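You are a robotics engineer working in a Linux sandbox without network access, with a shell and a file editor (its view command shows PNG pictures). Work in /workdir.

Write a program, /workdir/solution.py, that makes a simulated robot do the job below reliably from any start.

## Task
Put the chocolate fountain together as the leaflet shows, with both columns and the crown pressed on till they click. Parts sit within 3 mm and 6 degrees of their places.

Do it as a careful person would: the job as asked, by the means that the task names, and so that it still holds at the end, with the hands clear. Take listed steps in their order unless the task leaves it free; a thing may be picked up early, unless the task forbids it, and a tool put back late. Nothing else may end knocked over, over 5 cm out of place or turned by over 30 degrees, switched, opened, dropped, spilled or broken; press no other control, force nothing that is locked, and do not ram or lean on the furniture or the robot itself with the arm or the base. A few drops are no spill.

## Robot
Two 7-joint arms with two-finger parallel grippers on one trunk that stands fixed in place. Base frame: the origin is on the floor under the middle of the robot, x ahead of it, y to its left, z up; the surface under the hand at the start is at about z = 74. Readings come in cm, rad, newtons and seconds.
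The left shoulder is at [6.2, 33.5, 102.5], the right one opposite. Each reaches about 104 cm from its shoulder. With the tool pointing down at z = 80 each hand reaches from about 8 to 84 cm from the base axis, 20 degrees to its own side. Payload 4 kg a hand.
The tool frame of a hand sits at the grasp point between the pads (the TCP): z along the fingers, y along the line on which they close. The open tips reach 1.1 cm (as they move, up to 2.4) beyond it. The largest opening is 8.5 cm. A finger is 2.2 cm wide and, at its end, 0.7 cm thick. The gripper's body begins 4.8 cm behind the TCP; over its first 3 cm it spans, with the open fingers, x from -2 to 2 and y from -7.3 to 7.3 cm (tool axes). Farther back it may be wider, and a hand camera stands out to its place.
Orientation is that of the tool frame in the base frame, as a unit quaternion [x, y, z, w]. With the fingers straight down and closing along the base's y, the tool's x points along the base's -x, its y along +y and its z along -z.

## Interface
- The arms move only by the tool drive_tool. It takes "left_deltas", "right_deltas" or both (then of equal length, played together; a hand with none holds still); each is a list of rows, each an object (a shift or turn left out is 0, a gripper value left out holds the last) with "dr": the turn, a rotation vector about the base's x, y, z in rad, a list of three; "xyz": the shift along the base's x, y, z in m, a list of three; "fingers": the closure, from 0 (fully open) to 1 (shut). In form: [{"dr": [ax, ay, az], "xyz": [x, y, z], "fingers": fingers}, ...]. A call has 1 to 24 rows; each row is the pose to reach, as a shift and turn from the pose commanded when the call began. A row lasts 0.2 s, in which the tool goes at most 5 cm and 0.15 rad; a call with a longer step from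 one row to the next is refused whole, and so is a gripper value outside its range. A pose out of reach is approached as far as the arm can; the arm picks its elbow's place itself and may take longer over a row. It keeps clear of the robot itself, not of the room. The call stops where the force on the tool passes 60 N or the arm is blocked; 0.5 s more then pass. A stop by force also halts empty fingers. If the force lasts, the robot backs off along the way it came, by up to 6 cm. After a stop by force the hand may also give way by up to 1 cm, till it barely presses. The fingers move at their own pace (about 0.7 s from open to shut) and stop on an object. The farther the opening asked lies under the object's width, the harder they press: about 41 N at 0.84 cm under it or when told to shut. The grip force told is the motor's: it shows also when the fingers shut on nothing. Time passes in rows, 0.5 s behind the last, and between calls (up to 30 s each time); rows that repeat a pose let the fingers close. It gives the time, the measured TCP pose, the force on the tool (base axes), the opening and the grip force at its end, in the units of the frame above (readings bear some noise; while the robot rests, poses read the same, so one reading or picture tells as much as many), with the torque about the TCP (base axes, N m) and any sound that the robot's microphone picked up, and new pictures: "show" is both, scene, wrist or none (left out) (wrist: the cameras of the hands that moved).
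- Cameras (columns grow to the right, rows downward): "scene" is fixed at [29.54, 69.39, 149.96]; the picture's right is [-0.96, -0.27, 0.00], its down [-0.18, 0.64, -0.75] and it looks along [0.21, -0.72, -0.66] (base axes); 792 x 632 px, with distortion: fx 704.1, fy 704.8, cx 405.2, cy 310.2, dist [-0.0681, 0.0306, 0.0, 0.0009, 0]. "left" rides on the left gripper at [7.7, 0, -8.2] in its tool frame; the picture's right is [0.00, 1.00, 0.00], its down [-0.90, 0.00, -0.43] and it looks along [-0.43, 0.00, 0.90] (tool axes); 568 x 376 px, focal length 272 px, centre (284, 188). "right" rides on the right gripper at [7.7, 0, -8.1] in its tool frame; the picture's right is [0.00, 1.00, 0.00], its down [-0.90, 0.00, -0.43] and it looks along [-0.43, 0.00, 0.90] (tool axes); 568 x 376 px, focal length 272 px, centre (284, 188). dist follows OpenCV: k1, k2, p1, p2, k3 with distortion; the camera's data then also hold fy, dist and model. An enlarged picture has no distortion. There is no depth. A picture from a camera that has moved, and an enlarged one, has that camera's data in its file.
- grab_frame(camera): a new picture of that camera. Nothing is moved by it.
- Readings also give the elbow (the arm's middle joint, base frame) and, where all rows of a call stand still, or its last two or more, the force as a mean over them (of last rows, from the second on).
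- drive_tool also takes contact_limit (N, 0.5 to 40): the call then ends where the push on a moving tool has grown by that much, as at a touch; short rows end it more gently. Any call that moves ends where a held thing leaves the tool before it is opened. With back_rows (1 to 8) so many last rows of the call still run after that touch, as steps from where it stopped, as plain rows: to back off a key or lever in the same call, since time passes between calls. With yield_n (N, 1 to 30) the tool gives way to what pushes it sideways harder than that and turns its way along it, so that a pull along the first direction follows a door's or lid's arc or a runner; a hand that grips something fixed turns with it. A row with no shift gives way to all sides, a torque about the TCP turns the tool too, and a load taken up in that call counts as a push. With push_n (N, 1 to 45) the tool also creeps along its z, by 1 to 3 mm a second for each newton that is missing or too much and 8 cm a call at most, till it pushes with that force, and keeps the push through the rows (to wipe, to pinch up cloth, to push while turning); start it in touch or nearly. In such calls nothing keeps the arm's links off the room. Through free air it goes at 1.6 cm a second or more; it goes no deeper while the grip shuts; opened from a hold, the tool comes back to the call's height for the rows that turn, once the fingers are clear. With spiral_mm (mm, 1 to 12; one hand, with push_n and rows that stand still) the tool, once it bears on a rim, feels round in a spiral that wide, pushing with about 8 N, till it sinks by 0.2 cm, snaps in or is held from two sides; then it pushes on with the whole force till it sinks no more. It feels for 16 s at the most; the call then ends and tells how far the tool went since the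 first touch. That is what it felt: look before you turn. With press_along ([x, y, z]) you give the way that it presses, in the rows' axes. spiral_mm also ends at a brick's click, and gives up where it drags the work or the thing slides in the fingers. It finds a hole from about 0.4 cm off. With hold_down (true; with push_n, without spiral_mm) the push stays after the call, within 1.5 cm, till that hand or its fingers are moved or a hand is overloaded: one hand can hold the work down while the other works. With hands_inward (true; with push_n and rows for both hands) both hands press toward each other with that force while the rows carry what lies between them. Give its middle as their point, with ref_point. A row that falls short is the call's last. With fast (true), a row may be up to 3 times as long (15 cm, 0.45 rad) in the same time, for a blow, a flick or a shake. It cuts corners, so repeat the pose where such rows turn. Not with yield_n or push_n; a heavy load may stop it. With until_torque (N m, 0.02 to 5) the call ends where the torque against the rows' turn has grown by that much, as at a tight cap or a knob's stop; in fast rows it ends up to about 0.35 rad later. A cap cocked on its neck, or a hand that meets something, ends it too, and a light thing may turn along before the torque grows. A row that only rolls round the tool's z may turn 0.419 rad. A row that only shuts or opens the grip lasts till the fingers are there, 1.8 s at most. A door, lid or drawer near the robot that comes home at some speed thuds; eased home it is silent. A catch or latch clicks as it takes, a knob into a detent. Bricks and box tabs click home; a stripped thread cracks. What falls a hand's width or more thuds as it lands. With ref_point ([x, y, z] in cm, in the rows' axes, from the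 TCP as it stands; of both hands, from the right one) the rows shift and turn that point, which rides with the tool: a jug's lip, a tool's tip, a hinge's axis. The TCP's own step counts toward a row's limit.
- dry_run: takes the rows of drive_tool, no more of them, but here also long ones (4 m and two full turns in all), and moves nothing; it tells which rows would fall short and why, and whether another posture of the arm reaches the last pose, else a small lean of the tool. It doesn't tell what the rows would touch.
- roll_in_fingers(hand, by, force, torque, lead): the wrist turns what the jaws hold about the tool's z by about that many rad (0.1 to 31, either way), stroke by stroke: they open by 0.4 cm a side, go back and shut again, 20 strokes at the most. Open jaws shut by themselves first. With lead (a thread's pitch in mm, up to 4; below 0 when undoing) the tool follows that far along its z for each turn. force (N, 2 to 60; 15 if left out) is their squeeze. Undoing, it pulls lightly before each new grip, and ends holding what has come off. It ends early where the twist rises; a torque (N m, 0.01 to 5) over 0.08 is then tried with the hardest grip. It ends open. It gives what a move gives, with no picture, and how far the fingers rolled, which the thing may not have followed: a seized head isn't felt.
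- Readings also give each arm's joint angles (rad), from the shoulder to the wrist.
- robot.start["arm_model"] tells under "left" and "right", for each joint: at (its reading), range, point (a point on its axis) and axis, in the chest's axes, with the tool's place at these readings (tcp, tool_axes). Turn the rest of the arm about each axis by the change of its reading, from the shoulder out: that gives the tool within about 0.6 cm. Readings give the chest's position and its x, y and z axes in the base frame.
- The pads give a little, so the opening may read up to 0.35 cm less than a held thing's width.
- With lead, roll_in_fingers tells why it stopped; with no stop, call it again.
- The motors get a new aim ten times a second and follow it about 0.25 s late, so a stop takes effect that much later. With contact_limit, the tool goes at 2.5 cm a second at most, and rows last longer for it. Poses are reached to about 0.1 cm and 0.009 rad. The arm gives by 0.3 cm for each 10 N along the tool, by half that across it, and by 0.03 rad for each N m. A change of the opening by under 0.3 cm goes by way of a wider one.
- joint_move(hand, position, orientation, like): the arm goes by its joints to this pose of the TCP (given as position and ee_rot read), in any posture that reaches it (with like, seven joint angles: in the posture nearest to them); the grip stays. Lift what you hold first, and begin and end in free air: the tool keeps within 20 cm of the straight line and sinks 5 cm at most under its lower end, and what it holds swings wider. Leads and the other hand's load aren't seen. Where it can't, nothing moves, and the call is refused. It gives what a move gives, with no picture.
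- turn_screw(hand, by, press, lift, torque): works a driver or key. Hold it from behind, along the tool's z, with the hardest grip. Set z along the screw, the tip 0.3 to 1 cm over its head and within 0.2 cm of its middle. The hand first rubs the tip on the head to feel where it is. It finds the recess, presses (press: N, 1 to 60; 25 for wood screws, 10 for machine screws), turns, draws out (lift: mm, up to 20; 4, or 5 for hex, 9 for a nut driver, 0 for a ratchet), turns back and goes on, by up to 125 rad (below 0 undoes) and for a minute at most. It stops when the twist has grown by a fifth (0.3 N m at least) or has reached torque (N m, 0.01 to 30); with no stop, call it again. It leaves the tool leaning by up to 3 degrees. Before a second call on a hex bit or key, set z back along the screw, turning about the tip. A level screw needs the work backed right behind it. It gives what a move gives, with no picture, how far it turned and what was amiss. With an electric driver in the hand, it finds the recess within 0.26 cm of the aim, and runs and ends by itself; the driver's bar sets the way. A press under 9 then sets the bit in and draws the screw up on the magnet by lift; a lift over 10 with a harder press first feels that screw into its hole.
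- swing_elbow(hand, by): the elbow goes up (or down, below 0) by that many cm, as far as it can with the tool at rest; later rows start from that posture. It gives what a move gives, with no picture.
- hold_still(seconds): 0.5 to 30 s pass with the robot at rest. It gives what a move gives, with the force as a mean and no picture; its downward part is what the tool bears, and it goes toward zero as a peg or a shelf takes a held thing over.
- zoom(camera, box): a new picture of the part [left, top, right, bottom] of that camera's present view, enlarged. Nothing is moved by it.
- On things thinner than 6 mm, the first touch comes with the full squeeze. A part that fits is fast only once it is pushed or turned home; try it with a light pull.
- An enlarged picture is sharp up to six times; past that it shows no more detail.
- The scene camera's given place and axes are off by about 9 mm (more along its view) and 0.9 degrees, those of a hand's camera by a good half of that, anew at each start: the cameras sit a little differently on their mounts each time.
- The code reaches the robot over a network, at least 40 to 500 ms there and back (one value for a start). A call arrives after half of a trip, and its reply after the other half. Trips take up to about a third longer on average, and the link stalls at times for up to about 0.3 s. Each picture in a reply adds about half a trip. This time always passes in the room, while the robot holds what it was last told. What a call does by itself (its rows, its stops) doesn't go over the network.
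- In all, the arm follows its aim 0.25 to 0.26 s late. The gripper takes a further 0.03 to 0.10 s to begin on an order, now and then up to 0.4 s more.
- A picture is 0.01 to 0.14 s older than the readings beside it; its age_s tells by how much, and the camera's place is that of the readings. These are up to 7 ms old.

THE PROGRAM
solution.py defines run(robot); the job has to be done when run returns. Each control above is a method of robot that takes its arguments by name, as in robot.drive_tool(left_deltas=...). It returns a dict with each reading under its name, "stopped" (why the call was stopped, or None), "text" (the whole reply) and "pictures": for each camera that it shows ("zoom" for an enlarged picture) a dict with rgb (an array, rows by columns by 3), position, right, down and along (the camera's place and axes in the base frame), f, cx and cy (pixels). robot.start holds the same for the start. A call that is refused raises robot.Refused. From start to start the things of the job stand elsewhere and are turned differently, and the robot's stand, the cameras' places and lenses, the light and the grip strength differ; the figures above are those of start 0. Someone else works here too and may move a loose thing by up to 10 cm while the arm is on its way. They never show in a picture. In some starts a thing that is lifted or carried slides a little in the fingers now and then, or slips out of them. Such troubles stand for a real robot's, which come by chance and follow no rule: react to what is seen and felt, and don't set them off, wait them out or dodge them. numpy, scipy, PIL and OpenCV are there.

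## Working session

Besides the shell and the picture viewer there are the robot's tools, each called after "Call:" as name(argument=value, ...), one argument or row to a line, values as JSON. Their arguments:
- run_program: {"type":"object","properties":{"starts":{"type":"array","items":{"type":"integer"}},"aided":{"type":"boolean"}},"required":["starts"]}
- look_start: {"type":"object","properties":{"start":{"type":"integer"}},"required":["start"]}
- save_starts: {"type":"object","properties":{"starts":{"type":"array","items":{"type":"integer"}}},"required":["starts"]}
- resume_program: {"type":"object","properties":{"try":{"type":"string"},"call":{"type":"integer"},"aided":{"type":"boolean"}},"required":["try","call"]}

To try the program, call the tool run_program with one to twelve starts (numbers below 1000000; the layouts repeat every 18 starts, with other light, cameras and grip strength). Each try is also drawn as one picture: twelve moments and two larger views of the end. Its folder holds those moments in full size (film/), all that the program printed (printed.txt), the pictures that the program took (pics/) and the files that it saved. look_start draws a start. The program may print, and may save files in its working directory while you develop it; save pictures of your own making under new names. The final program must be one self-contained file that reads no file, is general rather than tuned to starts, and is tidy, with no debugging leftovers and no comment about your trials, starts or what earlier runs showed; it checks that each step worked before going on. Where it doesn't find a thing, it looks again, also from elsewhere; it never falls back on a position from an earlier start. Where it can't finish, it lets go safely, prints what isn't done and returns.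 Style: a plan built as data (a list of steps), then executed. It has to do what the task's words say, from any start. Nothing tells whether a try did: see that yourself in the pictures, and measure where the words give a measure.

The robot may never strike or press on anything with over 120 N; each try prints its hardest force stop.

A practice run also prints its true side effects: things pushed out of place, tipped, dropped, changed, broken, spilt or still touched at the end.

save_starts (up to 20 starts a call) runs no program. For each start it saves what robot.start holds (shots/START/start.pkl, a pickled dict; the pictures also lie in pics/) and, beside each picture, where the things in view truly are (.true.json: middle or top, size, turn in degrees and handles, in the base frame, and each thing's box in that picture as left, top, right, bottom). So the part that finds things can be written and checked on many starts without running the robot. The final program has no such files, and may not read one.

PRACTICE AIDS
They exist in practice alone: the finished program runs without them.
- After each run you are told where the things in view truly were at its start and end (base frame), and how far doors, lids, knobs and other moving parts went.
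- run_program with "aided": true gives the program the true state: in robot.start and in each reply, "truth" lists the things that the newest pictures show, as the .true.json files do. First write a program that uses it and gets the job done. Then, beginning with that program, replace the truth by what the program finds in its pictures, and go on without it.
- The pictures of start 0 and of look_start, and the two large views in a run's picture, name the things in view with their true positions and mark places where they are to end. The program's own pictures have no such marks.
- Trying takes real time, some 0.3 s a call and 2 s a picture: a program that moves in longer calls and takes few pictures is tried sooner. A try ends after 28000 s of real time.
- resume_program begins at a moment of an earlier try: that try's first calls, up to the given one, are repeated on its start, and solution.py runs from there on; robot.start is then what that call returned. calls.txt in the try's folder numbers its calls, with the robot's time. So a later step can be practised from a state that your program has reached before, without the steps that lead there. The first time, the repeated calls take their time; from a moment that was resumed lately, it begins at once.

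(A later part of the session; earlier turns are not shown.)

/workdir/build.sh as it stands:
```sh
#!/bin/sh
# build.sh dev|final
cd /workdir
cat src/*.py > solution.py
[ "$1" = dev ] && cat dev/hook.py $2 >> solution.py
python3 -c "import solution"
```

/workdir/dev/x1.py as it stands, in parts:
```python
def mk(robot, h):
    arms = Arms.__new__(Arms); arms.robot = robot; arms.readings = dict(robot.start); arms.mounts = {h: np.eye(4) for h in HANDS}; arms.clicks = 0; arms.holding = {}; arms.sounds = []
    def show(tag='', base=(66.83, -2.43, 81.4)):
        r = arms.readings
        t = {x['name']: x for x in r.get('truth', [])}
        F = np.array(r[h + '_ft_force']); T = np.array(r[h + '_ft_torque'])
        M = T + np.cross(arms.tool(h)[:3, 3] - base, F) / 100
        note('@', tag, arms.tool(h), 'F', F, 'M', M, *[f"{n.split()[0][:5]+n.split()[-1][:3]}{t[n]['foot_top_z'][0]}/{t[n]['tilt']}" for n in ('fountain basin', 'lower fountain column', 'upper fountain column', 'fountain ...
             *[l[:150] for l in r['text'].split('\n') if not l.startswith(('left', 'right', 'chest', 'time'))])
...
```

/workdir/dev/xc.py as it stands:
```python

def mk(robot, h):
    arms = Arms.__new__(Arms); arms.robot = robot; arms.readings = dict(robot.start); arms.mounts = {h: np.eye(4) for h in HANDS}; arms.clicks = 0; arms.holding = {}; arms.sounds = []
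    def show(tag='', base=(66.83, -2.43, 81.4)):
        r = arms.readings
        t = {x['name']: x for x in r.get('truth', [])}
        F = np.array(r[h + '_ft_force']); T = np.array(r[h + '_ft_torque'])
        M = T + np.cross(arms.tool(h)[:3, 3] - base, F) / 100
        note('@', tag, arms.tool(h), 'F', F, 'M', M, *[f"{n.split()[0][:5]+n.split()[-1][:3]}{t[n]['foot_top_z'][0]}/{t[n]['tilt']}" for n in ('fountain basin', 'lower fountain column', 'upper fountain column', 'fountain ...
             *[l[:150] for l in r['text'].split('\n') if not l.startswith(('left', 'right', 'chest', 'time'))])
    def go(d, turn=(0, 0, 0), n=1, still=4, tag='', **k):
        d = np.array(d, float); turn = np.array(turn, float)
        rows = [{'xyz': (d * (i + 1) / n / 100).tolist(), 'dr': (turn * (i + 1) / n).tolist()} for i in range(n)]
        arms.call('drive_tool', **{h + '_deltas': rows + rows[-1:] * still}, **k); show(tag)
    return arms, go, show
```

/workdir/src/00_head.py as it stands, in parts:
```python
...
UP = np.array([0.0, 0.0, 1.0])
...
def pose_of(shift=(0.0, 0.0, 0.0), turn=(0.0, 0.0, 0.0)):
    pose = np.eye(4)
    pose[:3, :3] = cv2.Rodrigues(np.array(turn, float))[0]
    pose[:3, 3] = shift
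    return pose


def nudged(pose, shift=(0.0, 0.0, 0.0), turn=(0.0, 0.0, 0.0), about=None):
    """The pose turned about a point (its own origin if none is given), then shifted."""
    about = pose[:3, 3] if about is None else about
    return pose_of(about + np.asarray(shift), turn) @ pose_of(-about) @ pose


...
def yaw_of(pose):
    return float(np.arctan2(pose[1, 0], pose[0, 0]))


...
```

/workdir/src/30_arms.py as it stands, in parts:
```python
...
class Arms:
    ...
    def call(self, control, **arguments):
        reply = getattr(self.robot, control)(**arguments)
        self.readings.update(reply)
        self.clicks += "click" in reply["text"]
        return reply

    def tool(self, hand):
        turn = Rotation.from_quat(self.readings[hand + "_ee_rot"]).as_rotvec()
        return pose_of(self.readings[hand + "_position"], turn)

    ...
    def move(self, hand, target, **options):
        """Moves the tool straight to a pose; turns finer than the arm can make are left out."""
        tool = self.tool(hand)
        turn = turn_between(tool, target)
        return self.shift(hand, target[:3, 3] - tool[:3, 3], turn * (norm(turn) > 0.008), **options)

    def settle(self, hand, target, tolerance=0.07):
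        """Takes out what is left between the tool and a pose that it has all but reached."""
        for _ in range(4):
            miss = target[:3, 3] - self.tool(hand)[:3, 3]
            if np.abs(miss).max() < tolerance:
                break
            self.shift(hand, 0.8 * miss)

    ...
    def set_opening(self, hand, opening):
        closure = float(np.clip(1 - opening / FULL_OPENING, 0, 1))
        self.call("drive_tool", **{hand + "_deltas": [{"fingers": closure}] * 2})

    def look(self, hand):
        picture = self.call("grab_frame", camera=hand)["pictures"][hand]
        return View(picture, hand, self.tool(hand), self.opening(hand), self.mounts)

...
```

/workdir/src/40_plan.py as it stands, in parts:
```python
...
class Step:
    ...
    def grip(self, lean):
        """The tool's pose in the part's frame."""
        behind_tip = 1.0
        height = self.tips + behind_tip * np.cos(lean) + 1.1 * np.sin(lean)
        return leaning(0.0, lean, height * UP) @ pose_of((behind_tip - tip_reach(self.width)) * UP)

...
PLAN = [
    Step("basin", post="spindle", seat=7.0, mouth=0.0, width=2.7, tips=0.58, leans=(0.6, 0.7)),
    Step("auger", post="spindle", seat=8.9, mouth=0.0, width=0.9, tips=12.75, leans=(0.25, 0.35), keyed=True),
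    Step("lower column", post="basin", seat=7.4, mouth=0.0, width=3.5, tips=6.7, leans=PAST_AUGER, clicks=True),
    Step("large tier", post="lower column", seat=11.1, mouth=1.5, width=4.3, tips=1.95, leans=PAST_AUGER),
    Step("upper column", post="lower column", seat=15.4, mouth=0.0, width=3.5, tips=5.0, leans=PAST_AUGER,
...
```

```bash
cd /workdir && grep "^@" $(ls -d runs/*/ | tail -1)log.txt | sed -e 's/fountcro[^ ]*//' | cut -c1-220
```

```text
@ down [66.04 -2.06 97.16]y-23.4t145.2 F [-0.3 -0.4  0.4] M [ 0.04 -0.06  0.  ] fountbas81.0/0 lowercol81.4/0 uppercol89.6/0 
@ open [66.04 -2.06 97.17]y-23.4t145.2 F [-0.8 -0.1 -0.2] M [-0.   -0.11  0.  ] fountbas81.0/0 lowercol81.4/0 uppercol89.4/0 
@ up [ 66.07  -2.14 100.72]y-23.4t145.2 F [-0.1 -0.7  0.1] M [0.15 0.01 0.04] fountbas81.0/0 lowercol81.4/0 uppercol89.4/0 
@ narrow [ 66.07  -2.14 100.73]y-23.4t145.2 F [0.9 0.5 0.3] M [-0.1   0.15  0.03] fountbas81.0/0 lowercol81.4/0 uppercol89.4/0 
@ [66.51 -2.33 98.11] [68.17 -3.05 99.36]
@ over [ 66.4   -2.17 100.03]y-23.4t145.2 F [0.  0.2 0.2] M [-0.02  0.05  0.03] fountbas81.0/0 lowercol81.4/0 uppercol89.4/0 
@ press [66.39 -2.17 99.94]y-23.4t145.2 F [0.  0.  0.1] M [0.   0.02 0.  ] fountbas81.0/0 lowercol81.4/0 uppercol89.4/0 
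@ press [66.42 -2.25 99.9 ]y-23.5t145.2 F [-0.4  1.1  2.1] M [-0.18 -0.08  0.01] fountbas81.0/0 lowercol81.4/0 uppercol89.4/0 
@ press [66.4  -2.22 99.76]y-23.4t145.1 F [-0.2  0.   2.5] M [ 0.04 -0.05  0.03] fountbas81.0/0 lowercol81.4/0 uppercol89.3/0  heard: snap, pop
@ press [66.4  -2.19 99.75]y-23.4t145.1 F [-0.6  0.   3.6] M [ 0.04 -0.07  0.01] fountbas81.0/0 lowercol81.4/0 uppercol89.3/0 
@ press [66.41 -2.18 99.74]y-23.4t145.0 F [-0.6 -0.1  4.2] M [ 0.05 -0.11  0.  ] fountbas81.0/0 lowercol81.4/0 uppercol89.3/0 
@ press [66.45 -2.23 99.75]y-23.5t145.4 F [-0.3  0.6  5.6] M [-0.06 -0.08  0.02] fountbas81.0/0 lowercol81.4/0 uppercol89.3/0 
@ press [66.47 -2.22 99.78]y-23.5t145.3 F [-0.8  0.1  5.7] M [ 0.05 -0.15  0.  ] fountbas81.0/0 lowercol81.4/0 uppercol89.3/0 
@ press [66.45 -2.23 99.77]y-23.4t145.2 F [-0.7  0.5  8.3] M [-0.04 -0.15 -0.  ] fountbas81.0/0 lowercol81.4/0 uppercol89.3/0 
@ press [66.46 -2.2  99.77]y-23.3t145.1 F [-0.2  0.5  9.1] M [-0.07 -0.06  0.01] fountbas81.0/0 lowercol81.4/0 uppercol89.3/0 
@ press [66.55 -2.23 99.75]y-23.3t145.0 F [-1.2  1.   9.5] M [-0.1  -0.22 -0.01] fountbas81.0/0 lowercol81.4/1 uppercol89.3/1 
@ press [66.51 -2.2  99.74]y-23.3t144.9 F [-1.2  1.  11.8] M [-0.08 -0.2  -0.01] fountbas81.0/0 lowercol81.4/0 uppercol89.3/1 
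@ press [66.54 -2.18 99.73]y-23.4t144.8 F [-0.6  1.7 13.1] M [-0.24 -0.12 -0.01] fountbas81.0/0 lowercol81.4/1 uppercol89.3/1 
@ press [66.59 -2.18 99.73]y-23.4t144.7 F [-1.2  0.5 15. ] M [ 0.01 -0.26  0.01] fountbas81.0/0 lowercol81.4/1 uppercol89.3/1 
@ press [66.59 -2.18 99.73]y-23.4t144.7 F [-2.1  0.5 15. ] M [ 0.03 -0.41  0.03] fountbas81.0/0 lowercol81.4/1 uppercol89.3/1 
@ up [ 66.37  -2.32 100.21]y-23.4t145.6 F [-0.1 -0.8  0.1] M [ 0.13 -0.01 -0.04] fountbas81.0/0 lowercol81.4/0 uppercol89.3/0 
@ open [ 66.37  -2.32 100.22]y-23.4t145.6 F [ 0.4 -0.1 -0.3] M [0.02 0.08 0.03] fountbas81.0/0 lowercol81.4/0 uppercol89.3/0 
@ shut [66.06 -2.01 96.86]y-23.3t145.0 F [ 0.3  0.2 -0.2] M [-0.03  0.05 -0.  ] fountbas81.0/0 lowercol81.4/0 uppercol89.3/0 
@ up [66.07 -1.97 97.21]y-23.3t145.0 F [-0.5  0.4 -0.5] M [-0.06 -0.09 -0.01] fountbas81.0/0 lowercol81.7/0 uppercol89.7/0 
@ up [66.05 -1.92 97.66]y-23.3t145.0 F [ 0.6  0.2 -1.3] M [-0.06  0.09 -0.  ] fountbas81.0/0 lowercol82.2/0 uppercol90.1/0 
@ down [66.07 -1.96 96.94]y-23.3t144.9 F [ 0.6 -0.4  1.5] M [ 0.06  0.11 -0.04] fountbas81.0/0 lowercol81.5/0 uppercol89.4/0 
@ open [66.07 -1.96 96.84]y-23.3t144.9 F [ 0.2  0.1 -1. ] M [-0.04  0.01 -0.01] fountbas81.0/0 lowercol81.5/0 uppercol89.4/0 
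```

```bash
cd /workdir && cat dev/xc.py > dev/x1.py; cat >> dev/x1.py <<'EOF'
def run(robot):
    h='left'
    arms, go, show = mk(robot, h)
    arms.look(h)
    go([0,0,1.0], n=4, tag='up')
    go([0,0,5.0], n=10, tag='up')
    arms.call('hold_still', seconds=3)
    go([0,0,-4.5], n=16, tag='down')
    for i in range(12):
        go([0,0,-0.11], tag='press')
    go([0,0,1.4], n=8, tag='up')
    go([0,0,16.0], n=20, tag='up')
    arms.call('hold_still', seconds=3)
    go([0,0,-16.0], n=20, tag='down', contact_limit=8)
    for i in range(12):
        go([0,0,-0.11], tag='press')
    go([0,0,1.4], n=8, tag='up')
EOF
./build.sh dev dev/x1.py
```

```text
(no output)
```

Call:
resume_program(
  try="007_start1",
  call=183,
  aided=true,
)

```text
start 1: the program ran to its end; ended at 436 s after 34 calls; force stops 0; side effects: cf upper is still touched; picture: runs/013_start1/film.png
truly, at the start (base frame, cm): fountain base middle [66.9, -2.2, 79.1], turned 163.0 degrees; fountain basin middle [66.8, 20.0, 76.0], turned -98.0 degrees; fountain auger middle [49.1, 8.8, 82.7], turned -76.0 degrees; large fountain tier middle [68.7, -25.3, 75.6], turned -110.0 degrees; middle fountain tier middle [50.2, -29.6, 76.0], turned 154.0 degrees; small fountain tier middle [48.5, -16.1, 75.2], turned 60.0 degrees; lower fountain column middle [47.1, 20.9, 78.7], turned 3.0 degrees; upper fountain column middle [57.7, 33.8, 77.9], turned 1.0 degrees; fountain crown middle [69.4, -40.9, 75.3], turned 97.0 degrees; peg stand middle [49.1, 8.8, 75.4], turned -76.0 degrees
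truly, at the end (base frame, cm): fountain base middle [66.9, -2.2, 79.1], turned 163.0 degrees; fountain basin middle [66.8, -2.4, 83.0], turned -128.0 degrees; fountain auger middle [66.8, -2.5, 90.2], turned -101.0 degrees; large fountain tier middle [66.8, -2.3, 87.3], turned -83.0 degrees; middle fountain tier middle [50.2, -29.6, 76.0], turned 154.0 degrees; small fountain tier middle [48.5, -16.1, 75.2], turned 60.0 degrees; lower fountain column middle [66.8, -2.4, 86.6], turned -15.0 degrees; upper fountain column middle [66.8, -2.4, 93.7], turned 22.0 degrees; fountain crown middle [69.4, -40.9, 75.3], turned 97.0 degrees; fountain leaflet middle [88.3, -0.6, 87.3], turned -90.0 degrees; peg stand middle [49.1, 8.8, 75.4], turned -76.0 degrees
```

```bash
cd /workdir && grep "^@" $(ls -d runs/*/ | tail -1)log.txt | sed -e 's/fountcro[^ ]*//; s/M \[[^]]*\]//' | cut -c1-220
```

```text
@ up [66.09 -2.13 96.82]y-23.3t144.8 F [2.1 0.4 2.2]  fountbas81.0/0 lowercol81.4/0 uppercol89.3/0 
@ up [ 66.14  -2.08 101.67]y-23.4t145.4 F [ 0.4  0.5 -1.2]  fountbas81.0/0 lowercol86.2/0 uppercol94.1/0 
@ down [66.1  -2.15 97.22]y-23.3t145.4 F [-0.5  0.2 -1.2]  fountbas81.0/0 lowercol81.8/0 uppercol89.7/0 
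@ press [66.08 -2.16 97.07]y-23.3t145.4 F [ 0.5 -0.3 -1.2]  fountbas81.0/0 lowercol81.6/0 uppercol89.5/0 
@ press [66.11 -2.15 96.95]y-23.3t145.4 F [ 0.5 -0.1 -1.1]  fountbas81.0/0 lowercol81.5/0 uppercol89.4/0 
@ press [66.11 -2.15 96.92]y-23.3t145.3 F [1.  0.  1.8]  fountbas81.0/0 lowercol81.5/0 uppercol89.4/0 
@ press [66.08 -2.17 96.83]y-23.4t145.3 F [-0.1  1.2  3.1]  fountbas81.0/0 lowercol81.4/0 uppercol89.3/0 
@ press [66.08 -2.17 96.83]y-23.4t145.3 F [0.4 0.8 2.8]  fountbas81.0/0 lowercol81.4/0 uppercol89.3/0 
@ press [66.08 -2.16 96.82]y-23.4t145.3 F [-0.5 -0.4  3. ]  fountbas81.0/0 lowercol81.4/0 uppercol89.3/0 
@ press [66.08 -2.16 96.82]y-23.5t145.2 F [-1.   0.8  6.4]  fountbas81.0/0 lowercol81.4/0 uppercol89.3/0 
@ press [66.08 -2.16 96.82]y-23.5t145.2 F [-1.7  0.3  7.2]  fountbas81.0/0 lowercol81.4/0 uppercol89.3/0 
@ press [66.08 -2.16 96.82]y-23.3t145.2 F [-1.6  0.6  6.5]  fountbas81.0/0 lowercol81.4/0 uppercol89.3/0 
@ press [66.09 -2.16 96.82]y-23.3t145.2 F [-2.2  0.6  8.5]  fountbas81.0/0 lowercol81.4/0 uppercol89.3/0 
@ press [66.09 -2.16 96.82]y-23.3t145.2 F [-1.6  0.3 10.5]  fountbas81.0/0 lowercol81.4/0 uppercol89.3/0 
@ press [66.15 -2.13 96.82]y-23.3t145.0 F [-2.6 -0.1 11.7]  fountbas81.0/0 lowercol81.4/0 uppercol89.3/0 
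@ up [66.15 -2.09 97.2 ]y-23.5t145.4 F [ 1.1 -0.8 -2.2]  fountbas81.0/0 lowercol81.8/1 uppercol89.7/1 
@ up [ 66.13  -2.08 113.2 ]y-23.4t145.4 F [-0.7 -0.5 -1.3]  fountbas81.0/0 lowercol97.7/1 uppercol105.6/1 
@ down [66.11 -2.12 97.24]y-23.5t145.4 F [ 0.2  0.4 -1.1]  fountbas81.0/0 lowercol81.8/1 uppercol89.7/1 
@ press [66.12 -2.12 97.09]y-23.5t145.4 F [ 0.4 -1.2 -1.5]  fountbas81.0/0 lowercol81.7/0 uppercol89.6/1 
@ press [66.13 -2.13 97.06]y-23.4t145.4 F [ 0.4 -0.2 -1.7]  fountbas81.0/0 lowercol81.6/1 uppercol89.5/1 
@ press [66.14 -2.11 96.94]y-23.4t145.4 F [ 0.7 -0.2  0.5]  fountbas81.0/0 lowercol81.5/0 uppercol89.4/1 
@ press [66.11 -2.08 96.9 ]y-23.5t145.3 F [ 0.1 -0.3  1.6]  fountbas81.0/0 lowercol81.5/0 uppercol89.4/0 
@ press [66.09 -2.11 96.84]y-23.5t145.3 F [-0.8  0.1  2.4]  fountbas81.0/0 lowercol81.4/0 uppercol89.3/0 
@ press [66.08 -2.12 96.84]y-23.3t145.2 F [-1.1  0.3  5.2]  fountbas81.0/0 lowercol81.4/0 uppercol89.3/0 
@ press [66.08 -2.12 96.84]y-23.3t145.2 F [-1.4 -0.6  6.5]  fountbas81.0/0 lowercol81.4/0 uppercol89.3/0 
@ press [66.08 -2.12 96.84]y-23.3t145.2 F [-1.5  0.1  5.8]  fountbas81.0/0 lowercol81.4/0 uppercol89.3/0 
@ press [66.11 -2.12 96.84]y-23.3t145.3 F [-1.2  0.2  7.2]  fountbas81.0/0 lowercol81.4/0 uppercol89.3/0 
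@ press [66.11 -2.12 96.84]y-23.3t145.2 F [-1.2  1.2  8.6]  fountbas81.0/0 lowercol81.4/0 uppercol89.3/0 
@ press [66.11 -2.12 96.84]y-23.3t145.2 F [-2.4  0.3  9.5]  fountbas81.0/0 lowercol81.4/0 uppercol89.3/0 
@ press [66.14 -2.12 96.81]y-23.3t145.0 F [-2.1  1.  11.2]  fountbas81.0/0 lowercol81.4/0 uppercol89.3/0 
@ up [66.09 -2.1  97.32]y-23.5t145.4 F [ 0.5 -0.1 -0.7]  fountbas81.0/0 lowercol81.9/1 uppercol89.8/1 
```

```bash
cd /workdir && ./build.sh dev
```

```text
(no output)
```

Call:
run_program(
  starts=[2,3,4],
  aided=true,
)

```text
start 2: the program ran to its end; ended at 503 s after 276 calls; force stops 0; side effects: none; picture: runs/014_start2/film.png
truly, at the start (base frame, cm): fountain base middle [61.8, 5.0, 79.1], turned 82.0 degrees; fountain basin middle [64.8, 30.4, 76.0], turned -89.0 degrees; fountain auger middle [48.4, 19.4, 82.7], turned -88.0 degrees; large fountain tier middle [68.2, -12.5, 75.6], turned -78.0 degrees; middle fountain tier middle [52.2, -19.1, 76.0], turned -90.0 degrees; small fountain tier middle [47.4, 1.8, 75.2], turned 89.0 degrees; lower fountain column middle [44.4, 38.2, 78.7], turned -133.0 degrees; upper fountain column middle [57.0, 46.0, 77.9], turned 47.0 degrees; fountain crown middle [67.8, -30.9, 75.3], turned 52.0 degrees; peg stand middle [48.4, 19.4, 75.4], turned -88.0 degrees; fountain leaflet middle [88.4, 1.7, 87.3], turned -90.0 degrees
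truly, at the end (base frame, cm): fountain base middle [61.8, 5.0, 79.1], turned 82.0 degrees; fountain basin middle [61.5, 5.1, 83.0], turned -121.0 degrees; fountain auger middle [61.5, 5.0, 90.2], turned -98.0 degrees; large fountain tier middle [61.5, 5.1, 86.8], turned -111.0 degrees; middle fountain tier middle [61.5, 5.1, 92.0], turned -82.0 degrees; small fountain tier middle [61.5, 5.1, 94.4], turned 128.0 degrees; lower fountain column middle [61.5, 5.1, 86.1], turned -172.0 degrees; upper fountain column middle [61.5, 5.1, 93.3], turned 54.0 degrees; fountain crown middle [61.5, 5.1, 97.3], turned 105.0 degrees; short fir biscuit middle [63.7, 64.5, 78.7], turned -90.0 degrees; toadstool lock pin middle [59.8, -67.1, 77.0], turned -90.0 degrees; pin block middle [59.8, -67.1, 75.7], turned -90.0 degrees; short biscuit rack middle [61.2, 64.5, 75.0], turned -90.0 degrees

start 3: the program ran to its end; ended at 511 s after 289 calls; force stops 0; side effects: none; picture: runs/014_start3/film.png
truly, at the start (base frame, cm): fountain base middle [61.4, 4.6, 79.1], turned -75.0 degrees; fountain basin middle [66.8, 28.7, 76.0], turned -175.0 degrees; fountain auger middle [50.8, 21.7, 82.7], turned -89.0 degrees; large fountain tier middle [67.1, -17.1, 75.6], turned -91.0 degrees; middle fountain tier middle [60.4, -32.6, 76.0], turned 179.0 degrees; small fountain tier middle [50.3, -19.2, 75.2], turned 146.0 degrees; lower fountain column middle [47.6, 44.7, 78.7], turned 166.0 degrees; upper fountain column middle [45.8, -1.7, 77.9], turned 5.0 degrees; fountain crown middle [73.3, -30.1, 75.3], turned -38.0 degrees; peg stand middle [50.8, 21.7, 75.4], turned -89.0 degrees
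truly, at the end (base frame, cm): fountain base middle [61.4, 4.6, 79.1], turned -75.0 degrees; fountain basin middle [61.7, 4.6, 83.0], turned -133.0 degrees; fountain auger middle [61.6, 4.6, 90.2], turned -70.0 degrees; large fountain tier middle [61.6, 4.6, 86.8], turned -57.0 degrees; middle fountain tier middle [61.6, 4.6, 92.0], turned -113.0 degrees; small fountain tier middle [61.7, 4.6, 94.4], turned 152.0 degrees; lower fountain column middle [61.7, 4.6, 86.1], turned -160.0 degrees; upper fountain column middle [61.7, 4.6, 93.3], turned -11.0 degrees; fountain crown middle [61.7, 4.6, 97.3], turned 12.0 degrees; wafer roll middle [53.7, 64.5, 76.3], turned -90.0 degrees; short fir biscuit middle [63.7, 64.5, 78.7], turned -90.0 degrees; toadstool lock pin middle [59.8, -67.1, 77.0], turned -90.0 degrees; pointed fir biscuit middle [68.7, 64.5, 79.5], turned -90.0 degrees; short biscuit rack middle [61.2, 64.5, 75.0], turned -90.0 degrees; pin block middle [59.8, -67.1, 75.7], turned -90.0 degrees; peg stand middle [50.7, 21.7, 75.4], turned -89.0 degrees

start 4: the program ran to its end; ended at 370 s after 193 calls; force stops 0; side effects: none; picture: runs/014_start4/film.png
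truly, at the start (base frame, cm): fountain base middle [63.0, -1.0, 79.1], turned 167.0 degrees; fountain basin middle [62.2, 18.5, 76.0], turned -90.0 degrees; fountain auger middle [41.7, 12.7, 82.7], turned -95.0 degrees; large fountain tier middle [56.8, -20.6, 75.6], turned -175.0 degrees; middle fountain tier middle [51.1, -37.1, 76.0], turned 139.0 degrees; small fountain tier middle [43.7, -7.5, 75.2], turned -102.0 degrees; lower fountain column middle [44.4, 21.5, 78.7], turned 49.0 degrees; upper fountain column middle [47.9, 34.9, 77.9], turned 111.0 degrees; fountain crown middle [67.5, -32.8, 75.3], turned -161.0 degrees; peg stand middle [41.7, 12.7, 75.4], turned -95.0 degrees
truly, at the end (base frame, cm): fountain base middle [63.0, -1.0, 79.1], turned 167.0 degrees; fountain basin middle [63.0, -1.2, 83.0], turned -107.0 degrees; fountain auger middle [63.0, -1.2, 90.2], turned -98.0 degrees; large fountain tier middle [63.0, -1.2, 86.8], turned -164.0 degrees; middle fountain tier middle [46.7, -42.3, 76.0], turned 140.0 degrees; small fountain tier middle [43.7, -7.5, 75.2], turned -102.0 degrees; lower fountain column middle [63.0, -1.2, 86.2], turned 31.0 degrees; upper fountain column middle [63.0, -1.2, 93.3], turned 87.0 degrees; fountain crown middle [67.5, -32.8, 75.3], turned -161.0 degrees
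Not done: the hand met something on its way
```

```bash
cd /workdir && for d in runs/014_*; do echo $d; grep -E "heard|left the tool|REFUSED|!|> put_on" $d/log.txt | sed -e 's/ q \[[^]]*\]//' | cut -c1-200; done
```

```text
runs/014_start2
> put_on basin left [-1.13 -0.04  3.12]y39.8t145.8
> put_on auger left [-3.47  0.08 15.02]y85.7t165.5
> put_on lower column right [-4.65  0.15  7.99]y61.9t145.5
  #124 drive r [-0.   -0.   -1.96] {contact_limit:7} -> [60.92  4.88 90.67]y19.6t145.4 F [-0.4 -1.3 -1.1] w 3.430 | heard: snap | stopped in row 10 (right hand): TOUCH
> put_on large tier right [-1.94 -0.02  4.08]y51.1t145.5
> put_on upper column left [-3.7   0.02  6.66]y-32.3t145.6
  #181 drive l [-0.   -0.   -2.11] {contact_limit:7} -> [60.84  5.33 96.91]y-19.6t145.7 F [-1.4 -0.1  0.5] w 3.400 | heard: snap, pop | stopped in row 11 (left hand): TOUCH
> put_on middle tier left [-1.89 -0.03  4.1 ]y-26.4t145.9
> put_on small tier right [-1.65  0.01  3.63]y-12.7t145.8
> put_on crown right [-1.5  -0.01  3.14]y-32.6t145.5
  #270 drive r [-0.   -0.   -1.79] {contact_limit:7} -> [61.05  4.89 99.44]y26.3t146.2 F [-0.9  0.   2.8] w 5.460 | heard: snap
runs/014_start3
> put_on basin left [-1.1  -0.07  3.1 ]y-44.6t145.7
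> put_on auger left [-3.47 -0.05 15.02]y69.2t165.8
> put_on lower column left [-4.57  0.07  8.04]y-44.7t145.6
  #123 drive l [-0.   -0.   -1.97] {contact_limit:7} -> [61.   4.6 90.7]y-5.2t145.7 F [-1.3  0.3 -0.5] w 3.470 | heard: snap | stopped in row 10 (left hand): TOUCH
> put_on large tier right [-1.97  0.03  4.03]y-19.8t145.5
> put_on upper column left [-3.61  0.02  6.62]y-0.1t145.8
  #189 drive l [-0. -0. -1.] {contact_limit:30} -> [61.02  4.76 96.82]y-16.4t145.0 F [-1.9  2.4 14.1] w 3.520 | heard: snap, pop
> put_on middle tier right [-2.    0.04  4.08]y-50.3t145.8
> put_on small tier left [-1.59 -0.03  3.56]y-25.8t145.4
> put_on crown right [-1.5  -0.02  3.17]y-32.2t145.7
  #283 drive r [-0.   -0.   -1.72] {contact_limit:7} -> [61.27  4.57 99.54]y23.8t148.2 F [0.  0.4 3.9] w 5.470 | heard: snap
runs/014_start4
> put_on basin right [-1.18  0.02  3.13]y27.3t145.6
> put_on auger left [-3.49 -0.   14.94]y80.7t165.8
> put_on lower column right [-4.58 -0.03  8.03]y33.2t145.7
  #123 drive r [-0.   -0.   -1.98] {contact_limit:7} -> [62.28 -1.39 90.61]y10.2t145.4 F [-1.8 -0.1  4.6] w 3.430 | heard: snap
> put_on large tier left [-1.87 -0.05  4.01]y-26.0t145.8
> put_on upper column right [-3.64  0.05  6.73]y51.0t145.9
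  #179 drive r [-0.   -0.   -2.05] {contact_limit:7} -> [62.28 -1.48 96.92]y21.8t145.5 F [-1.3 -1.3  3. ] w 3.470 | heard: snap
  #180 drive r [-0.   -0.   -0.97] {contact_limit:30} -> [62.39 -1.41 96.91]y21.8t144.9 F [-3.  -1.8 13.8] w 3.470 | heard: pop
  ! travel Trouble('the hand met something on its way')
! pick Trouble('the hand met something on its way')
```

```bash
cd /workdir && cat dev/xc.py > dev/x1.py; cat >> dev/x1.py <<'EOF'
def run(robot):
    h='right'
    arms, go, show = mk(robot, h)
    for i in range(4):
        arms.call('hold_still', seconds=0.5 + i); show('wait')
    go([0,0,0.25], tag='up')
    go([0,0,0.3], tag='up')
    go([0,0,0.3], tag='up')
    go([0,0,-0.5], n=4, tag='down')
    for i in range(14):
        go([0,0,-0.11], tag='press')
EOF
sed -i 's/base=(66.83, -2.43, 81.4)/base=(63.0, -1.2, 81.4)/' dev/x1.py
./build.sh dev dev/x1.py
```

```text
(no output)
```

Call:
resume_program(
  try="014_start4",
  call=179,
  aided=true,
)

```text
start 4: the program ran to its end; ended at 379 s after 22 calls; force stops 0; side effects: cf upper is still touched; picture: runs/015_start4/film.png
truly, at the start (base frame, cm): fountain base middle [63.0, -1.0, 79.1], turned 167.0 degrees; fountain basin middle [62.2, 18.5, 76.0], turned -90.0 degrees; fountain auger middle [41.7, 12.7, 82.7], turned -95.0 degrees; large fountain tier middle [56.8, -20.6, 75.6], turned -175.0 degrees; middle fountain tier middle [51.1, -37.1, 76.0], turned 139.0 degrees; small fountain tier middle [43.7, -7.5, 75.2], turned -102.0 degrees; lower fountain column middle [44.4, 21.5, 78.7], turned 49.0 degrees; upper fountain column middle [47.9, 34.9, 77.9], turned 111.0 degrees; fountain crown middle [67.5, -32.8, 75.3], turned -161.0 degrees; peg stand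 middle [41.7, 12.7, 75.4], turned -95.0 degrees
truly, at the end (base frame, cm): fountain base middle [63.0, -1.0, 79.1], turned 167.0 degrees; fountain basin middle [63.0, -1.2, 83.0], turned -107.0 degrees; fountain auger middle [63.0, -1.2, 90.2], turned -99.0 degrees; large fountain tier middle [63.1, -1.2, 86.8], turned -164.0 degrees; middle fountain tier middle [51.1, -37.1, 76.0], turned 139.0 degrees; small fountain tier middle [43.7, -7.5, 75.2], turned -102.0 degrees; lower fountain column middle [63.1, -1.2, 86.2], turned 31.0 degrees; upper fountain column middle [63.1, -1.2, 93.3], turned 87.0 degrees; fountain crown middle [67.5, -32.8, 75.3], turned -161.0 degrees; fountain leaflet middle [83.6, -3.0, 87.3], turned -90.0 degrees; peg stand middle [41.7, 12.7, 75.4], turned -95.0 degrees; toadstool biscuit middle [53.7, 54.5, 77.9], turned -90.0 degrees; short fir biscuit middle [58.7, 54.5, 78.7], turned -90.0 degrees; pointed fir biscuit middle [63.7, 54.5, 79.5], turned -90.0 degrees; wafer roll middle [48.7, 54.5, 76.3], turned -90.0 degrees; short biscuit rack middle [56.2, 54.5, 75.0], turned -90.0 degrees
```

```bash
cd /workdir && grep "^@" $(ls -d runs/*/ | tail -1)log.txt | sed -e 's/fountcro[^ ]*//' | cut -c1-220
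```

```text
@ wait [62.28 -1.48 96.9 ]y21.8t145.5 F [-1.2 -0.7  3. ] M [ 0.02 -0.03  0.02] fountbas81.0/0 lowercol81.4/0 uppercol89.3/0 
@ wait [62.28 -1.48 96.9 ]y21.8t145.5 F [-1.2 -0.7  3.1] M [ 0.06 -0.03 -0.01] fountbas81.0/0 lowercol81.4/0 uppercol89.3/0 
@ wait [62.28 -1.47 96.9 ]y21.8t145.5 F [-1.5 -0.1  3.3] M [-0.02 -0.11 -0.02] fountbas81.0/0 lowercol81.4/0 uppercol89.3/0 
@ wait [62.29 -1.47 96.9 ]y21.8t145.5 F [-0.7 -0.8  3.1] M [0.07 0.05 0.  ] fountbas81.0/0 lowercol81.4/0 uppercol89.3/0 
@ up [62.28 -1.47 96.9 ]y21.7t145.5 F [-0.4  0.  -0.3] M [ 0.   -0.01 -0.01] fountbas81.0/0 lowercol81.4/0 uppercol89.3/0 
@ up [62.34 -1.56 97.14]y21.7t145.5 F [ 0.1  0.3 -3. ] M [-0.02  0.08 -0.03] fountbas81.2/0 lowercol81.6/0 uppercol89.5/0 
@ up [62.34 -1.49 97.48]y21.7t145.5 F [-0.9 -0.2 -3.7] M [ 0.05 -0.11 -0.03] fountbas81.5/0 lowercol82.0/0 uppercol89.9/0 
@ down [62.37 -1.49 96.99]y21.7t145.6 F [-0.5 -0.6 -3. ] M [ 0.1  -0.02  0.01] fountbas81.1/0 lowercol81.5/0 uppercol89.4/0 
@ press [62.37 -1.49 97.  ]y21.7t145.6 F [ 0.5 -0.1 -2.7] M [0.   0.16 0.02] fountbas81.1/0 lowercol81.5/0 uppercol89.4/0 
@ press [62.34 -1.48 96.91]y21.7t145.5 F [-1.7 -1.1 -0.3] M [ 0.18 -0.24  0.02] fountbas81.0/0 lowercol81.4/0 uppercol89.3/0 
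@ press [62.33 -1.48 96.91]y21.7t145.5 F [-0.7 -0.5  3. ] M [ 0.09 -0.05 -0.01] fountbas81.0/0 lowercol81.4/0 uppercol89.3/0 
@ press [62.33 -1.48 96.91]y21.7t145.5 F [-0.5  0.3  3.1] M [-0.04 -0.01 -0.02] fountbas81.0/0 lowercol81.4/0 uppercol89.3/0 
@ press [62.33 -1.48 96.91]y21.7t145.5 F [-0.8 -0.5  5.1] M [ 0.03 -0.01 -0.01] fountbas81.0/0 lowercol81.4/0 uppercol89.3/0 
@ press [62.33 -1.48 96.91]y21.7t145.4 F [-1.3 -0.3  6.7] M [-0.   -0.03 -0.03] fountbas81.0/0 lowercol81.4/0 uppercol89.3/0 
@ press [62.33 -1.48 96.9 ]y21.7t145.4 F [-2.  -1.5  9.4] M [ 0.15 -0.12 -0.05] fountbas81.0/0 lowercol81.4/0 uppercol89.3/0 
@ press [62.33 -1.48 96.9 ]y21.8t145.3 F [-2.3 -0.9 10.2] M [ 0.07 -0.16 -0.  ] fountbas81.0/0 lowercol81.4/0 uppercol89.3/0 
@ press [62.34 -1.47 96.89]y21.8t145.2 F [-2.2 -0.3 10.8] M [-0.01 -0.14  0.03] fountbas81.0/0 lowercol81.4/0 uppercol89.3/0  heard: pop
@ press [62.33 -1.49 96.89]y21.8t145.2 F [-1.7 -1.3 11.5] M [ 0.14 -0.08 -0.01] fountbas81.0/0 lowercol81.4/0 uppercol89.3/0 
@ press [62.36 -1.46 96.89]y21.7t145.0 F [-2.2 -1.3 14. ] M [ 0.11 -0.08 -0.03] fountbas81.0/0 lowercol81.4/0 uppercol89.3/0 
@ press [62.35 -1.47 96.89]y21.6t145.1 F [-2.5 -2.1 14. ] M [ 0.24 -0.21 -0.  ] fountbas81.0/0 lowercol81.4/0 uppercol89.3/0 
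@ press [62.36 -1.46 96.89]y21.7t144.9 F [-2.3 -1.5 15. ] M [ 0.15 -0.13 -0.03] fountbas81.0/0 lowercol81.4/0 uppercol89.3/0 
@ press [62.38 -1.45 96.89]y21.6t144.8 F [-3.7 -2.2 16.3] M [ 0.25 -0.32 -0.01] fountbas81.0/0 lowercol81.4/0 uppercol89.3/0 
```

```bash
cd /workdir && grep -E "contact_limit:7" runs/014_start4/log.txt | cut -c1-120; cat dev/xc.py > dev/x1.py; cat >> dev/x1.py <<'EOF'
def run(robot):
    h='right' if robot.start['right_gripper_force'] > 10 else 'left'
    arms, go, show = mk(robot, h)
    for i in range(14):
        F = np.array(arms.readings[h+'_ft_force'])
        go([F[0]*0.04, F[1]*0.04, -0.25], tag='press')
EOF
sed -i 's/base=(66.83, -2.43, 81.4)/base=(63.0, -1.2, 81.4)/' dev/x1.py
./build.sh dev dev/x1.py
```

```text
  #55 drive r [-0.   -0.   -3.85] {contact_limit:7} -> [62.25 -1.32 84.24]y5.4t145.6 F [0.4 0.5 0.4] w 2.680 | stopped i
  #95 drive l [-0.   -0.   -1.91] {contact_limit:7} -> [62.7  -1.14 98.24]y-21.0t165.7 F [0.2 0.  1.1] w 0.880
  #123 drive r [-0.   -0.   -1.98] {contact_limit:7} -> [62.28 -1.39 90.61]y10.2t145.4 F [-1.8 -0.1  4.6] w 3.430 | hear
  #151 drive l [-0.   -0.   -4.65] {contact_limit:7} -> [62.28 -1.05 89.61]y-11.1t145.6 F [-0.2  0.2  1.2] w 4.280
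  #152 drive l [-0.   -0.   -0.19] {contact_limit:7} -> [62.28 -1.04 89.6 ]y-11.2t145.7 F [-0.7  0.8  4.8] w 4.280
  #179 drive r [-0.   -0.   -2.05] {contact_limit:7} -> [62.28 -1.48 96.92]y21.8t145.5 F [-1.3 -1.3  3. ] w 3.470 | hear
```

Call:
resume_program(
  try="014_start4",
  call=123,
  aided=true,
)

```text
start 4: the program ran to its end; ended at 254 s after 14 calls; force stops 0; side effects: cf lower is still touched; picture: runs/016_start4/film.png
truly, at the start (base frame, cm): fountain base middle [63.0, -1.0, 79.1], turned 167.0 degrees; fountain basin middle [62.2, 18.5, 76.0], turned -90.0 degrees; fountain auger middle [41.7, 12.7, 82.7], turned -95.0 degrees; large fountain tier middle [56.8, -20.6, 75.6], turned -175.0 degrees; middle fountain tier middle [51.1, -37.1, 76.0], turned 139.0 degrees; small fountain tier middle [43.7, -7.5, 75.2], turned -102.0 degrees; lower fountain column middle [44.4, 21.5, 78.7], turned 49.0 degrees; upper fountain column middle [47.9, 34.9, 77.9], turned 111.0 degrees; fountain crown middle [67.5, -32.8, 75.3], turned -161.0 degrees; peg stand middle [41.7, 12.7, 75.4], turned -95.0 degrees
truly, at the end (base frame, cm): fountain base middle [63.0, -1.0, 79.1], turned 167.0 degrees; fountain basin middle [63.0, -1.2, 83.0], turned -110.0 degrees; fountain auger middle [63.0, -1.2, 90.2], turned -98.0 degrees; large fountain tier middle [56.8, -20.6, 75.6], turned -175.0 degrees; middle fountain tier middle [51.1, -37.1, 76.0], turned 139.0 degrees; small fountain tier middle [43.7, -7.5, 75.2], turned -102.0 degrees; lower fountain column middle [63.0, -1.2, 86.2], turned 26.0 degrees; upper fountain column middle [47.9, 34.9, 77.9], turned 111.0 degrees; fountain crown middle [67.5, -32.8,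 75.3], turned -161.0 degrees; fountain leaflet middle [83.6, -3.0, 87.3], turned -90.0 degrees; peg stand middle [41.7, 12.7, 75.4], turned -95.0 degrees; toadstool biscuit middle [53.7, 54.5, 77.9], turned -90.0 degrees; short fir biscuit middle [58.7, 54.5, 78.7], turned -90.0 degrees; wafer roll middle [48.7, 54.5, 76.3], turned -90.0 degrees; pointed fir biscuit middle [63.7, 54.5, 79.5], turned -90.0 degrees; short biscuit rack middle [56.2, 54.5, 75.0], turned -90.0 degrees
```

```bash
cd /workdir && grep "^@" $(ls -d runs/*/ | tail -1)log.txt | sed -e 's/fountcro[^ ]*//; s/uppercol[^ ]*//' | cut -c1-220
```

```text
@ press [62.28 -1.37 90.59]y10.3t145.4 F [-2.1 -1.   7.8] M [-0.13 -0.08  0.03] fountbas81.0/0 lowercol81.4/0  
@ press [62.27 -1.37 90.58]y10.3t145.3 F [-1.1 -1.5 10.5] M [-0.09  0.04  0.03] fountbas81.0/0 lowercol81.4/0  
@ press [62.27 -1.37 90.58]y10.3t145.0 F [-2.3 -0.5 13.7] M [-0.26 -0.09  0.01] fountbas81.0/0 lowercol81.4/0  
@ press [62.25 -1.38 90.57]y10.2t144.7 F [-0.6  0.6 14.9] M [-0.37  0.05  0.01] fountbas81.0/0 lowercol81.4/0  
@ press [62.26 -1.38 90.56]y10.2t144.5 F [-1.6 -1.6 19.5] M [-0.03 -0.06  0.06] fountbas81.0/0 lowercol81.4/0  
@ press [62.25 -1.38 90.56]y10.2t144.3 F [-0.6 -1.8 20.8] M [-0.13  0.02  0.05] fountbas81.0/0 lowercol81.4/0  
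@ press [62.25 -1.38 90.55]y10.2t144.2 F [-3.4 -2.6 25. ] M [-0.12 -0.19  0.04] fountbas81.0/0 lowercol81.4/0  
@ press [62.24 -1.39 90.54]y10.2t143.8 F [-1.  -0.3 27.9] M [-0.32  0.    0.04] fountbas81.0/0 lowercol81.4/0  
@ press [62.24 -1.39 90.54]y10.1t143.6 F [-2.7 -1.7 30. ] M [-0.19 -0.16  0.08] fountbas81.0/0 lowercol81.4/0  
@ press [62.24 -1.4  90.53]y10.3t143.4 F [-0.3  0.2 32.4] M [-0.39  0.04  0.03] fountbas81.0/0 lowercol81.4/0  
@ press [62.24 -1.4  90.51]y10.1t143.2 F [-1.6 -0.4 35.1] M [-0.35 -0.13  0.08] fountbas81.0/0 lowercol81.4/0  
@ press [62.2  -1.39 89.71]y10.1t143.4 F [-1.1 -0.6 29.1] M [-0.33 -0.13  0.05] fountbas81.0/0 lowercol81.4/0  
@ press [62.2  -1.39 89.71]y10.2t143.4 F [ 0.7  0.3 31.4] M [-0.47  0.07  0.06] fountbas81.0/0 lowercol81.4/0  
@ press [62.21 -1.4  89.46]y10.0t143.2 F [-0.7 -0.5 31.3] M [-0.32 -0.17  0.06] fountbas81.0/0 lowercol81.4/0  
```

Call:
resume_program(
  try="014_start4",
  call=152,
  aided=true,
)

```text
start 4: the program ran to its end; ended at 311 s after 14 calls; force stops 0; side effects: cf large is still touched; picture: runs/017_start4/film.png
truly, at the start (base frame, cm): fountain base middle [63.0, -1.0, 79.1], turned 167.0 degrees; fountain basin middle [62.2, 18.5, 76.0], turned -90.0 degrees; fountain auger middle [41.7, 12.7, 82.7], turned -95.0 degrees; large fountain tier middle [56.8, -20.6, 75.6], turned -175.0 degrees; middle fountain tier middle [51.1, -37.1, 76.0], turned 139.0 degrees; small fountain tier middle [43.7, -7.5, 75.2], turned -102.0 degrees; lower fountain column middle [44.4, 21.5, 78.7], turned 49.0 degrees; upper fountain column middle [47.9, 34.9, 77.9], turned 111.0 degrees; fountain crown middle [67.5, -32.8, 75.3], turned -161.0 degrees; peg stand middle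 [41.7, 12.7, 75.4], turned -95.0 degrees
truly, at the end (base frame, cm): fountain base middle [63.0, -1.0, 79.1], turned 167.0 degrees; fountain basin middle [63.0, -1.2, 83.0], turned -107.0 degrees; large fountain tier middle [63.0, -1.2, 86.8], turned -164.0 degrees; middle fountain tier middle [51.1, -37.1, 76.0], turned 139.0 degrees; small fountain tier middle [43.7, -7.5, 75.2], turned -102.0 degrees; upper fountain column middle [47.9, 34.9, 77.9], turned 111.0 degrees; fountain crown middle [67.5, -32.8, 75.3], turned -161.0 degrees; fountain leaflet middle [83.6, -3.0, 87.3], turned -90.0 degrees; peg stand middle [41.7, 12.7, 75.4], turned -95.0 degrees
```

Call:
resume_program(
  try="014_start2",
  call=270,
  aided=true,
)

```text
start 2: the program ran to its end; ended at 514 s after 14 calls; force stops 0; side effects: cf crown is still touched; picture: runs/018_start2/film.png
truly, at the start (base frame, cm): fountain base middle [61.8, 5.0, 79.1], turned 82.0 degrees; fountain basin middle [64.8, 30.4, 76.0], turned -89.0 degrees; fountain auger middle [48.4, 19.4, 82.7], turned -88.0 degrees; large fountain tier middle [68.2, -12.5, 75.6], turned -78.0 degrees; middle fountain tier middle [52.2, -19.1, 76.0], turned -90.0 degrees; small fountain tier middle [47.4, 1.8, 75.2], turned 89.0 degrees; lower fountain column middle [44.4, 38.2, 78.7], turned -133.0 degrees; upper fountain column middle [57.0, 46.0, 77.9], turned 47.0 degrees; fountain crown middle [67.8, -30.9, 75.3], turned 52.0 degrees; peg stand middle [48.4, 19.4, 75.4], turned -88.0 degrees; fountain leaflet middle [88.4, 1.7, 87.3], turned -90.0 degrees
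truly, at the end (base frame, cm): fountain base middle [61.8, 5.0, 79.1], turned 82.0 degrees; fountain basin middle [61.5, 5.1, 83.0], turned -121.0 degrees; fountain auger middle [61.5, 5.0, 90.2], turned -98.0 degrees; large fountain tier middle [61.5, 5.1, 86.8], turned -111.0 degrees; middle fountain tier middle [61.5, 5.1, 92.0], turned -85.0 degrees; small fountain tier middle [61.5, 5.1, 94.4], turned 126.0 degrees; lower fountain column middle [61.5, 5.1, 86.2], turned -173.0 degrees; upper fountain column middle [61.4, 5.0, 93.3], turned 52.0 degrees; fountain crown middle [61.4, 5.0, 97.3], turned 102.0 degrees; peg stand middle [48.3, 19.3, 75.4], turned -88.0 degrees; fountain leaflet middle [88.4, 1.7, 87.3], turned -90.0 degrees; toadstool biscuit middle [58.7, 64.5, 77.9], turned -90.0 degrees; wafer roll middle [53.7, 64.5, 76.3], turned -90.0 degrees; short fir biscuit middle [63.7, 64.5, 78.7], turned -90.0 degrees; pointed fir biscuit middle [68.7, 64.5, 79.5], turned -90.0 degrees; short biscuit rack middle [61.2, 64.5, 75.0], turned -90.0 degrees
```

```bash
cd /workdir && for d in $(ls -d runs/*/ | tail -2); do grep "^@" ${d}log.txt | sed -e 's/M \[[^]]*\]//; s/fountbas.*cro[^ ]*//; s/fountbas.*col[^ ]*//' | cut -c1-220; done
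```

```text
@ press [62.27 -1.06 89.58]y-11.0t145.5 F [0.  0.7 7.1]  
@ press [62.27 -1.06 89.57]y-11.0t145.4 F [-0.6  1.2  9.2]  
@ press [62.27 -1.06 89.57]y-11.0t145.3 F [-1.7  2.1 12.8]  
@ press [62.26 -1.06 89.57]y-11.0t145.0 F [-1.7  1.4 14.7]  
@ press [62.26 -1.06 89.56]y-11.0t144.9 F [-3.8  1.6 17.7]  
@ press [62.25 -1.05 89.55]y-10.8t144.5 F [-1.6  1.6 20.4]  
@ press [62.25 -1.02 89.52]y-10.8t144.1 F [-1.3  1.2 23.1]  
@ press [62.24 -1.02 89.36]y-10.7t144.1 F [ 0.4 -1.1 24. ]  
@ press [62.24 -1.03 89.34]y-10.9t144.0 F [-1.8  1.7 26.7]  
@ press [62.24 -1.02 89.34]y-10.8t143.9 F [-1.6  2.1 29.9]  
@ press [62.23 -1.02 89.33]y-10.6t143.7 F [-1.3  1.7 32.2]  
@ press [62.23 -1.01 89.32]y-10.6t143.4 F [-0.9  0.9 34.9]  
@ press [62.23 -1.01 89.31]y-10.7t143.3 F [-2.   0.2 37.2]  
@ press [62.22 -1.01 89.28]y-10.8t143.1 F [-0.2  2.7 41.6]  
@ press [61.07  4.85 99.46]y26.3t146.0 F [-0.6  0.   7.1]  
@ press [61.11  4.87 99.46]y26.4t145.9 F [-0.7 -0.4 10.4]  
@ press [61.11  4.86 99.46]y26.3t145.8 F [ 0.4 -0.4 11.5]  
@ press [61.18  4.94 99.43]y26.3t145.5 F [-1.5 -0.7 13.1]  
@ press [61.11  4.92 99.34]y26.3t145.4 F [-1.7 -1.2 16.4]   heard: pop
@ press [61.07  4.9  99.19]y26.3t145.2 F [-0.7 -0.9 17.2]  
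@ press [61.05  4.85 99.08]y26.4t145.1 F [ 0.7  0.1 17.6]   heard: snap
@ press [61.08  4.87 98.86]y26.4t145.1 F [-1.1 -0.6 18.6]   heard: pop
@ press [61.05  4.85 98.71]y26.4t144.9 F [ 0.1 -0.9 19.8]   heard: snap
@ press [61.09  4.84 98.57]y26.4t144.9 F [-0.6 -0.2 21.3]  
@ press [61.08  4.83 98.26]y26.4t145.0 F [-0.1  0.5 21.2]  
@ press [61.07  4.84 97.87]y26.3t145.2 F [-0.4  0.7 18.4]  
@ press [61.08  4.85 97.55]y26.4t145.3 F [-0.2 -1.3 18.3]  
@ press [61.01  4.81 97.3 ]y26.4t145.3 F [ 0.4  0.8 17.6]   heard: pop
```

```bash
cd /workdir && cat dev/xc.py > dev/x1.py; cat >> dev/x1.py <<'EOF'
def run(robot):
    h='left'
    arms, go, show = mk(robot, h)
    go([0,0,0.9], n=4, tag='up')
    top = arms.tool(h)
    def hub():
        arms.set_opening(h, 7.0)
        hub = pose_of([66.83,-2.43,73.98+11.15], yaw_of(top)*UP) @ PLAN[3].grip(0.9)
        arms.move(h, nudged(hub, 4*UP), pace=0.5, contact_limit=5)
        arms.move(h, hub, pace=0.5, contact_limit=5); arms.settle(h, hub)
        arms.set_opening(h, 0); show('hub')
        for i in range(7):
            go([0,0,-0.2], tag='press')
        go([0,0,1.3], n=4, tag='up')
        arms.set_opening(h, 7.0)
        arms.move(h, nudged(hub, 5*UP), pace=0.5)
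        arms.move(h, top, pace=0.5); arms.settle(h, top)
        arms.set_opening(h, 0); show('top')
        go([0,0,0.8], n=4, tag='pull')
        go([0,0,-0.6], n=4, tag='down')
        arms.set_opening(h, 7.0); show('open')
    hub(); hub()
EOF
./build.sh dev dev/x1.py
```

```text
(no output)
```

Call:
resume_program(
  try="007_start1",
  call=183,
  aided=true,
)

```text
start 1: the program ran to its end; ended at 436 s after 43 calls; force stops 0; side effects: none; picture: runs/019_start1/film.png
truly, at the start (base frame, cm): fountain base middle [66.9, -2.2, 79.1], turned 163.0 degrees; fountain basin middle [66.8, 20.0, 76.0], turned -98.0 degrees; fountain auger middle [49.1, 8.8, 82.7], turned -76.0 degrees; large fountain tier middle [68.7, -25.3, 75.6], turned -110.0 degrees; middle fountain tier middle [50.2, -29.6, 76.0], turned 154.0 degrees; small fountain tier middle [48.5, -16.1, 75.2], turned 60.0 degrees; lower fountain column middle [47.1, 20.9, 78.7], turned 3.0 degrees; upper fountain column middle [57.7, 33.8, 77.9], turned 1.0 degrees; fountain crown middle [69.4, -40.9, 75.3], turned 97.0 degrees; peg stand middle [49.1, 8.8, 75.4], turned -76.0 degrees
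truly, at the end (base frame, cm): fountain base middle [66.9, -2.2, 79.1], turned 163.0 degrees; fountain basin middle [66.9, -2.5, 83.0], turned -128.0 degrees; fountain auger middle [66.8, -2.5, 90.2], turned -102.0 degrees; large fountain tier middle [66.9, -2.5, 86.9], turned -82.0 degrees; middle fountain tier middle [50.2, -29.6, 76.0], turned 154.0 degrees; small fountain tier middle [48.5, -16.1, 75.2], turned 60.0 degrees; lower fountain column middle [66.9, -2.5, 86.3], turned -16.0 degrees; upper fountain column middle [66.9, -2.5, 93.4], turned 22.0 degrees; fountain crown middle [69.4, -40.9, 75.3], turned 97.0 degrees; fountain leaflet middle [88.3, -0.6, 87.3], turned -90.0 degrees; peg stand middle [49.1, 8.8, 75.4], turned -76.0 degrees
```

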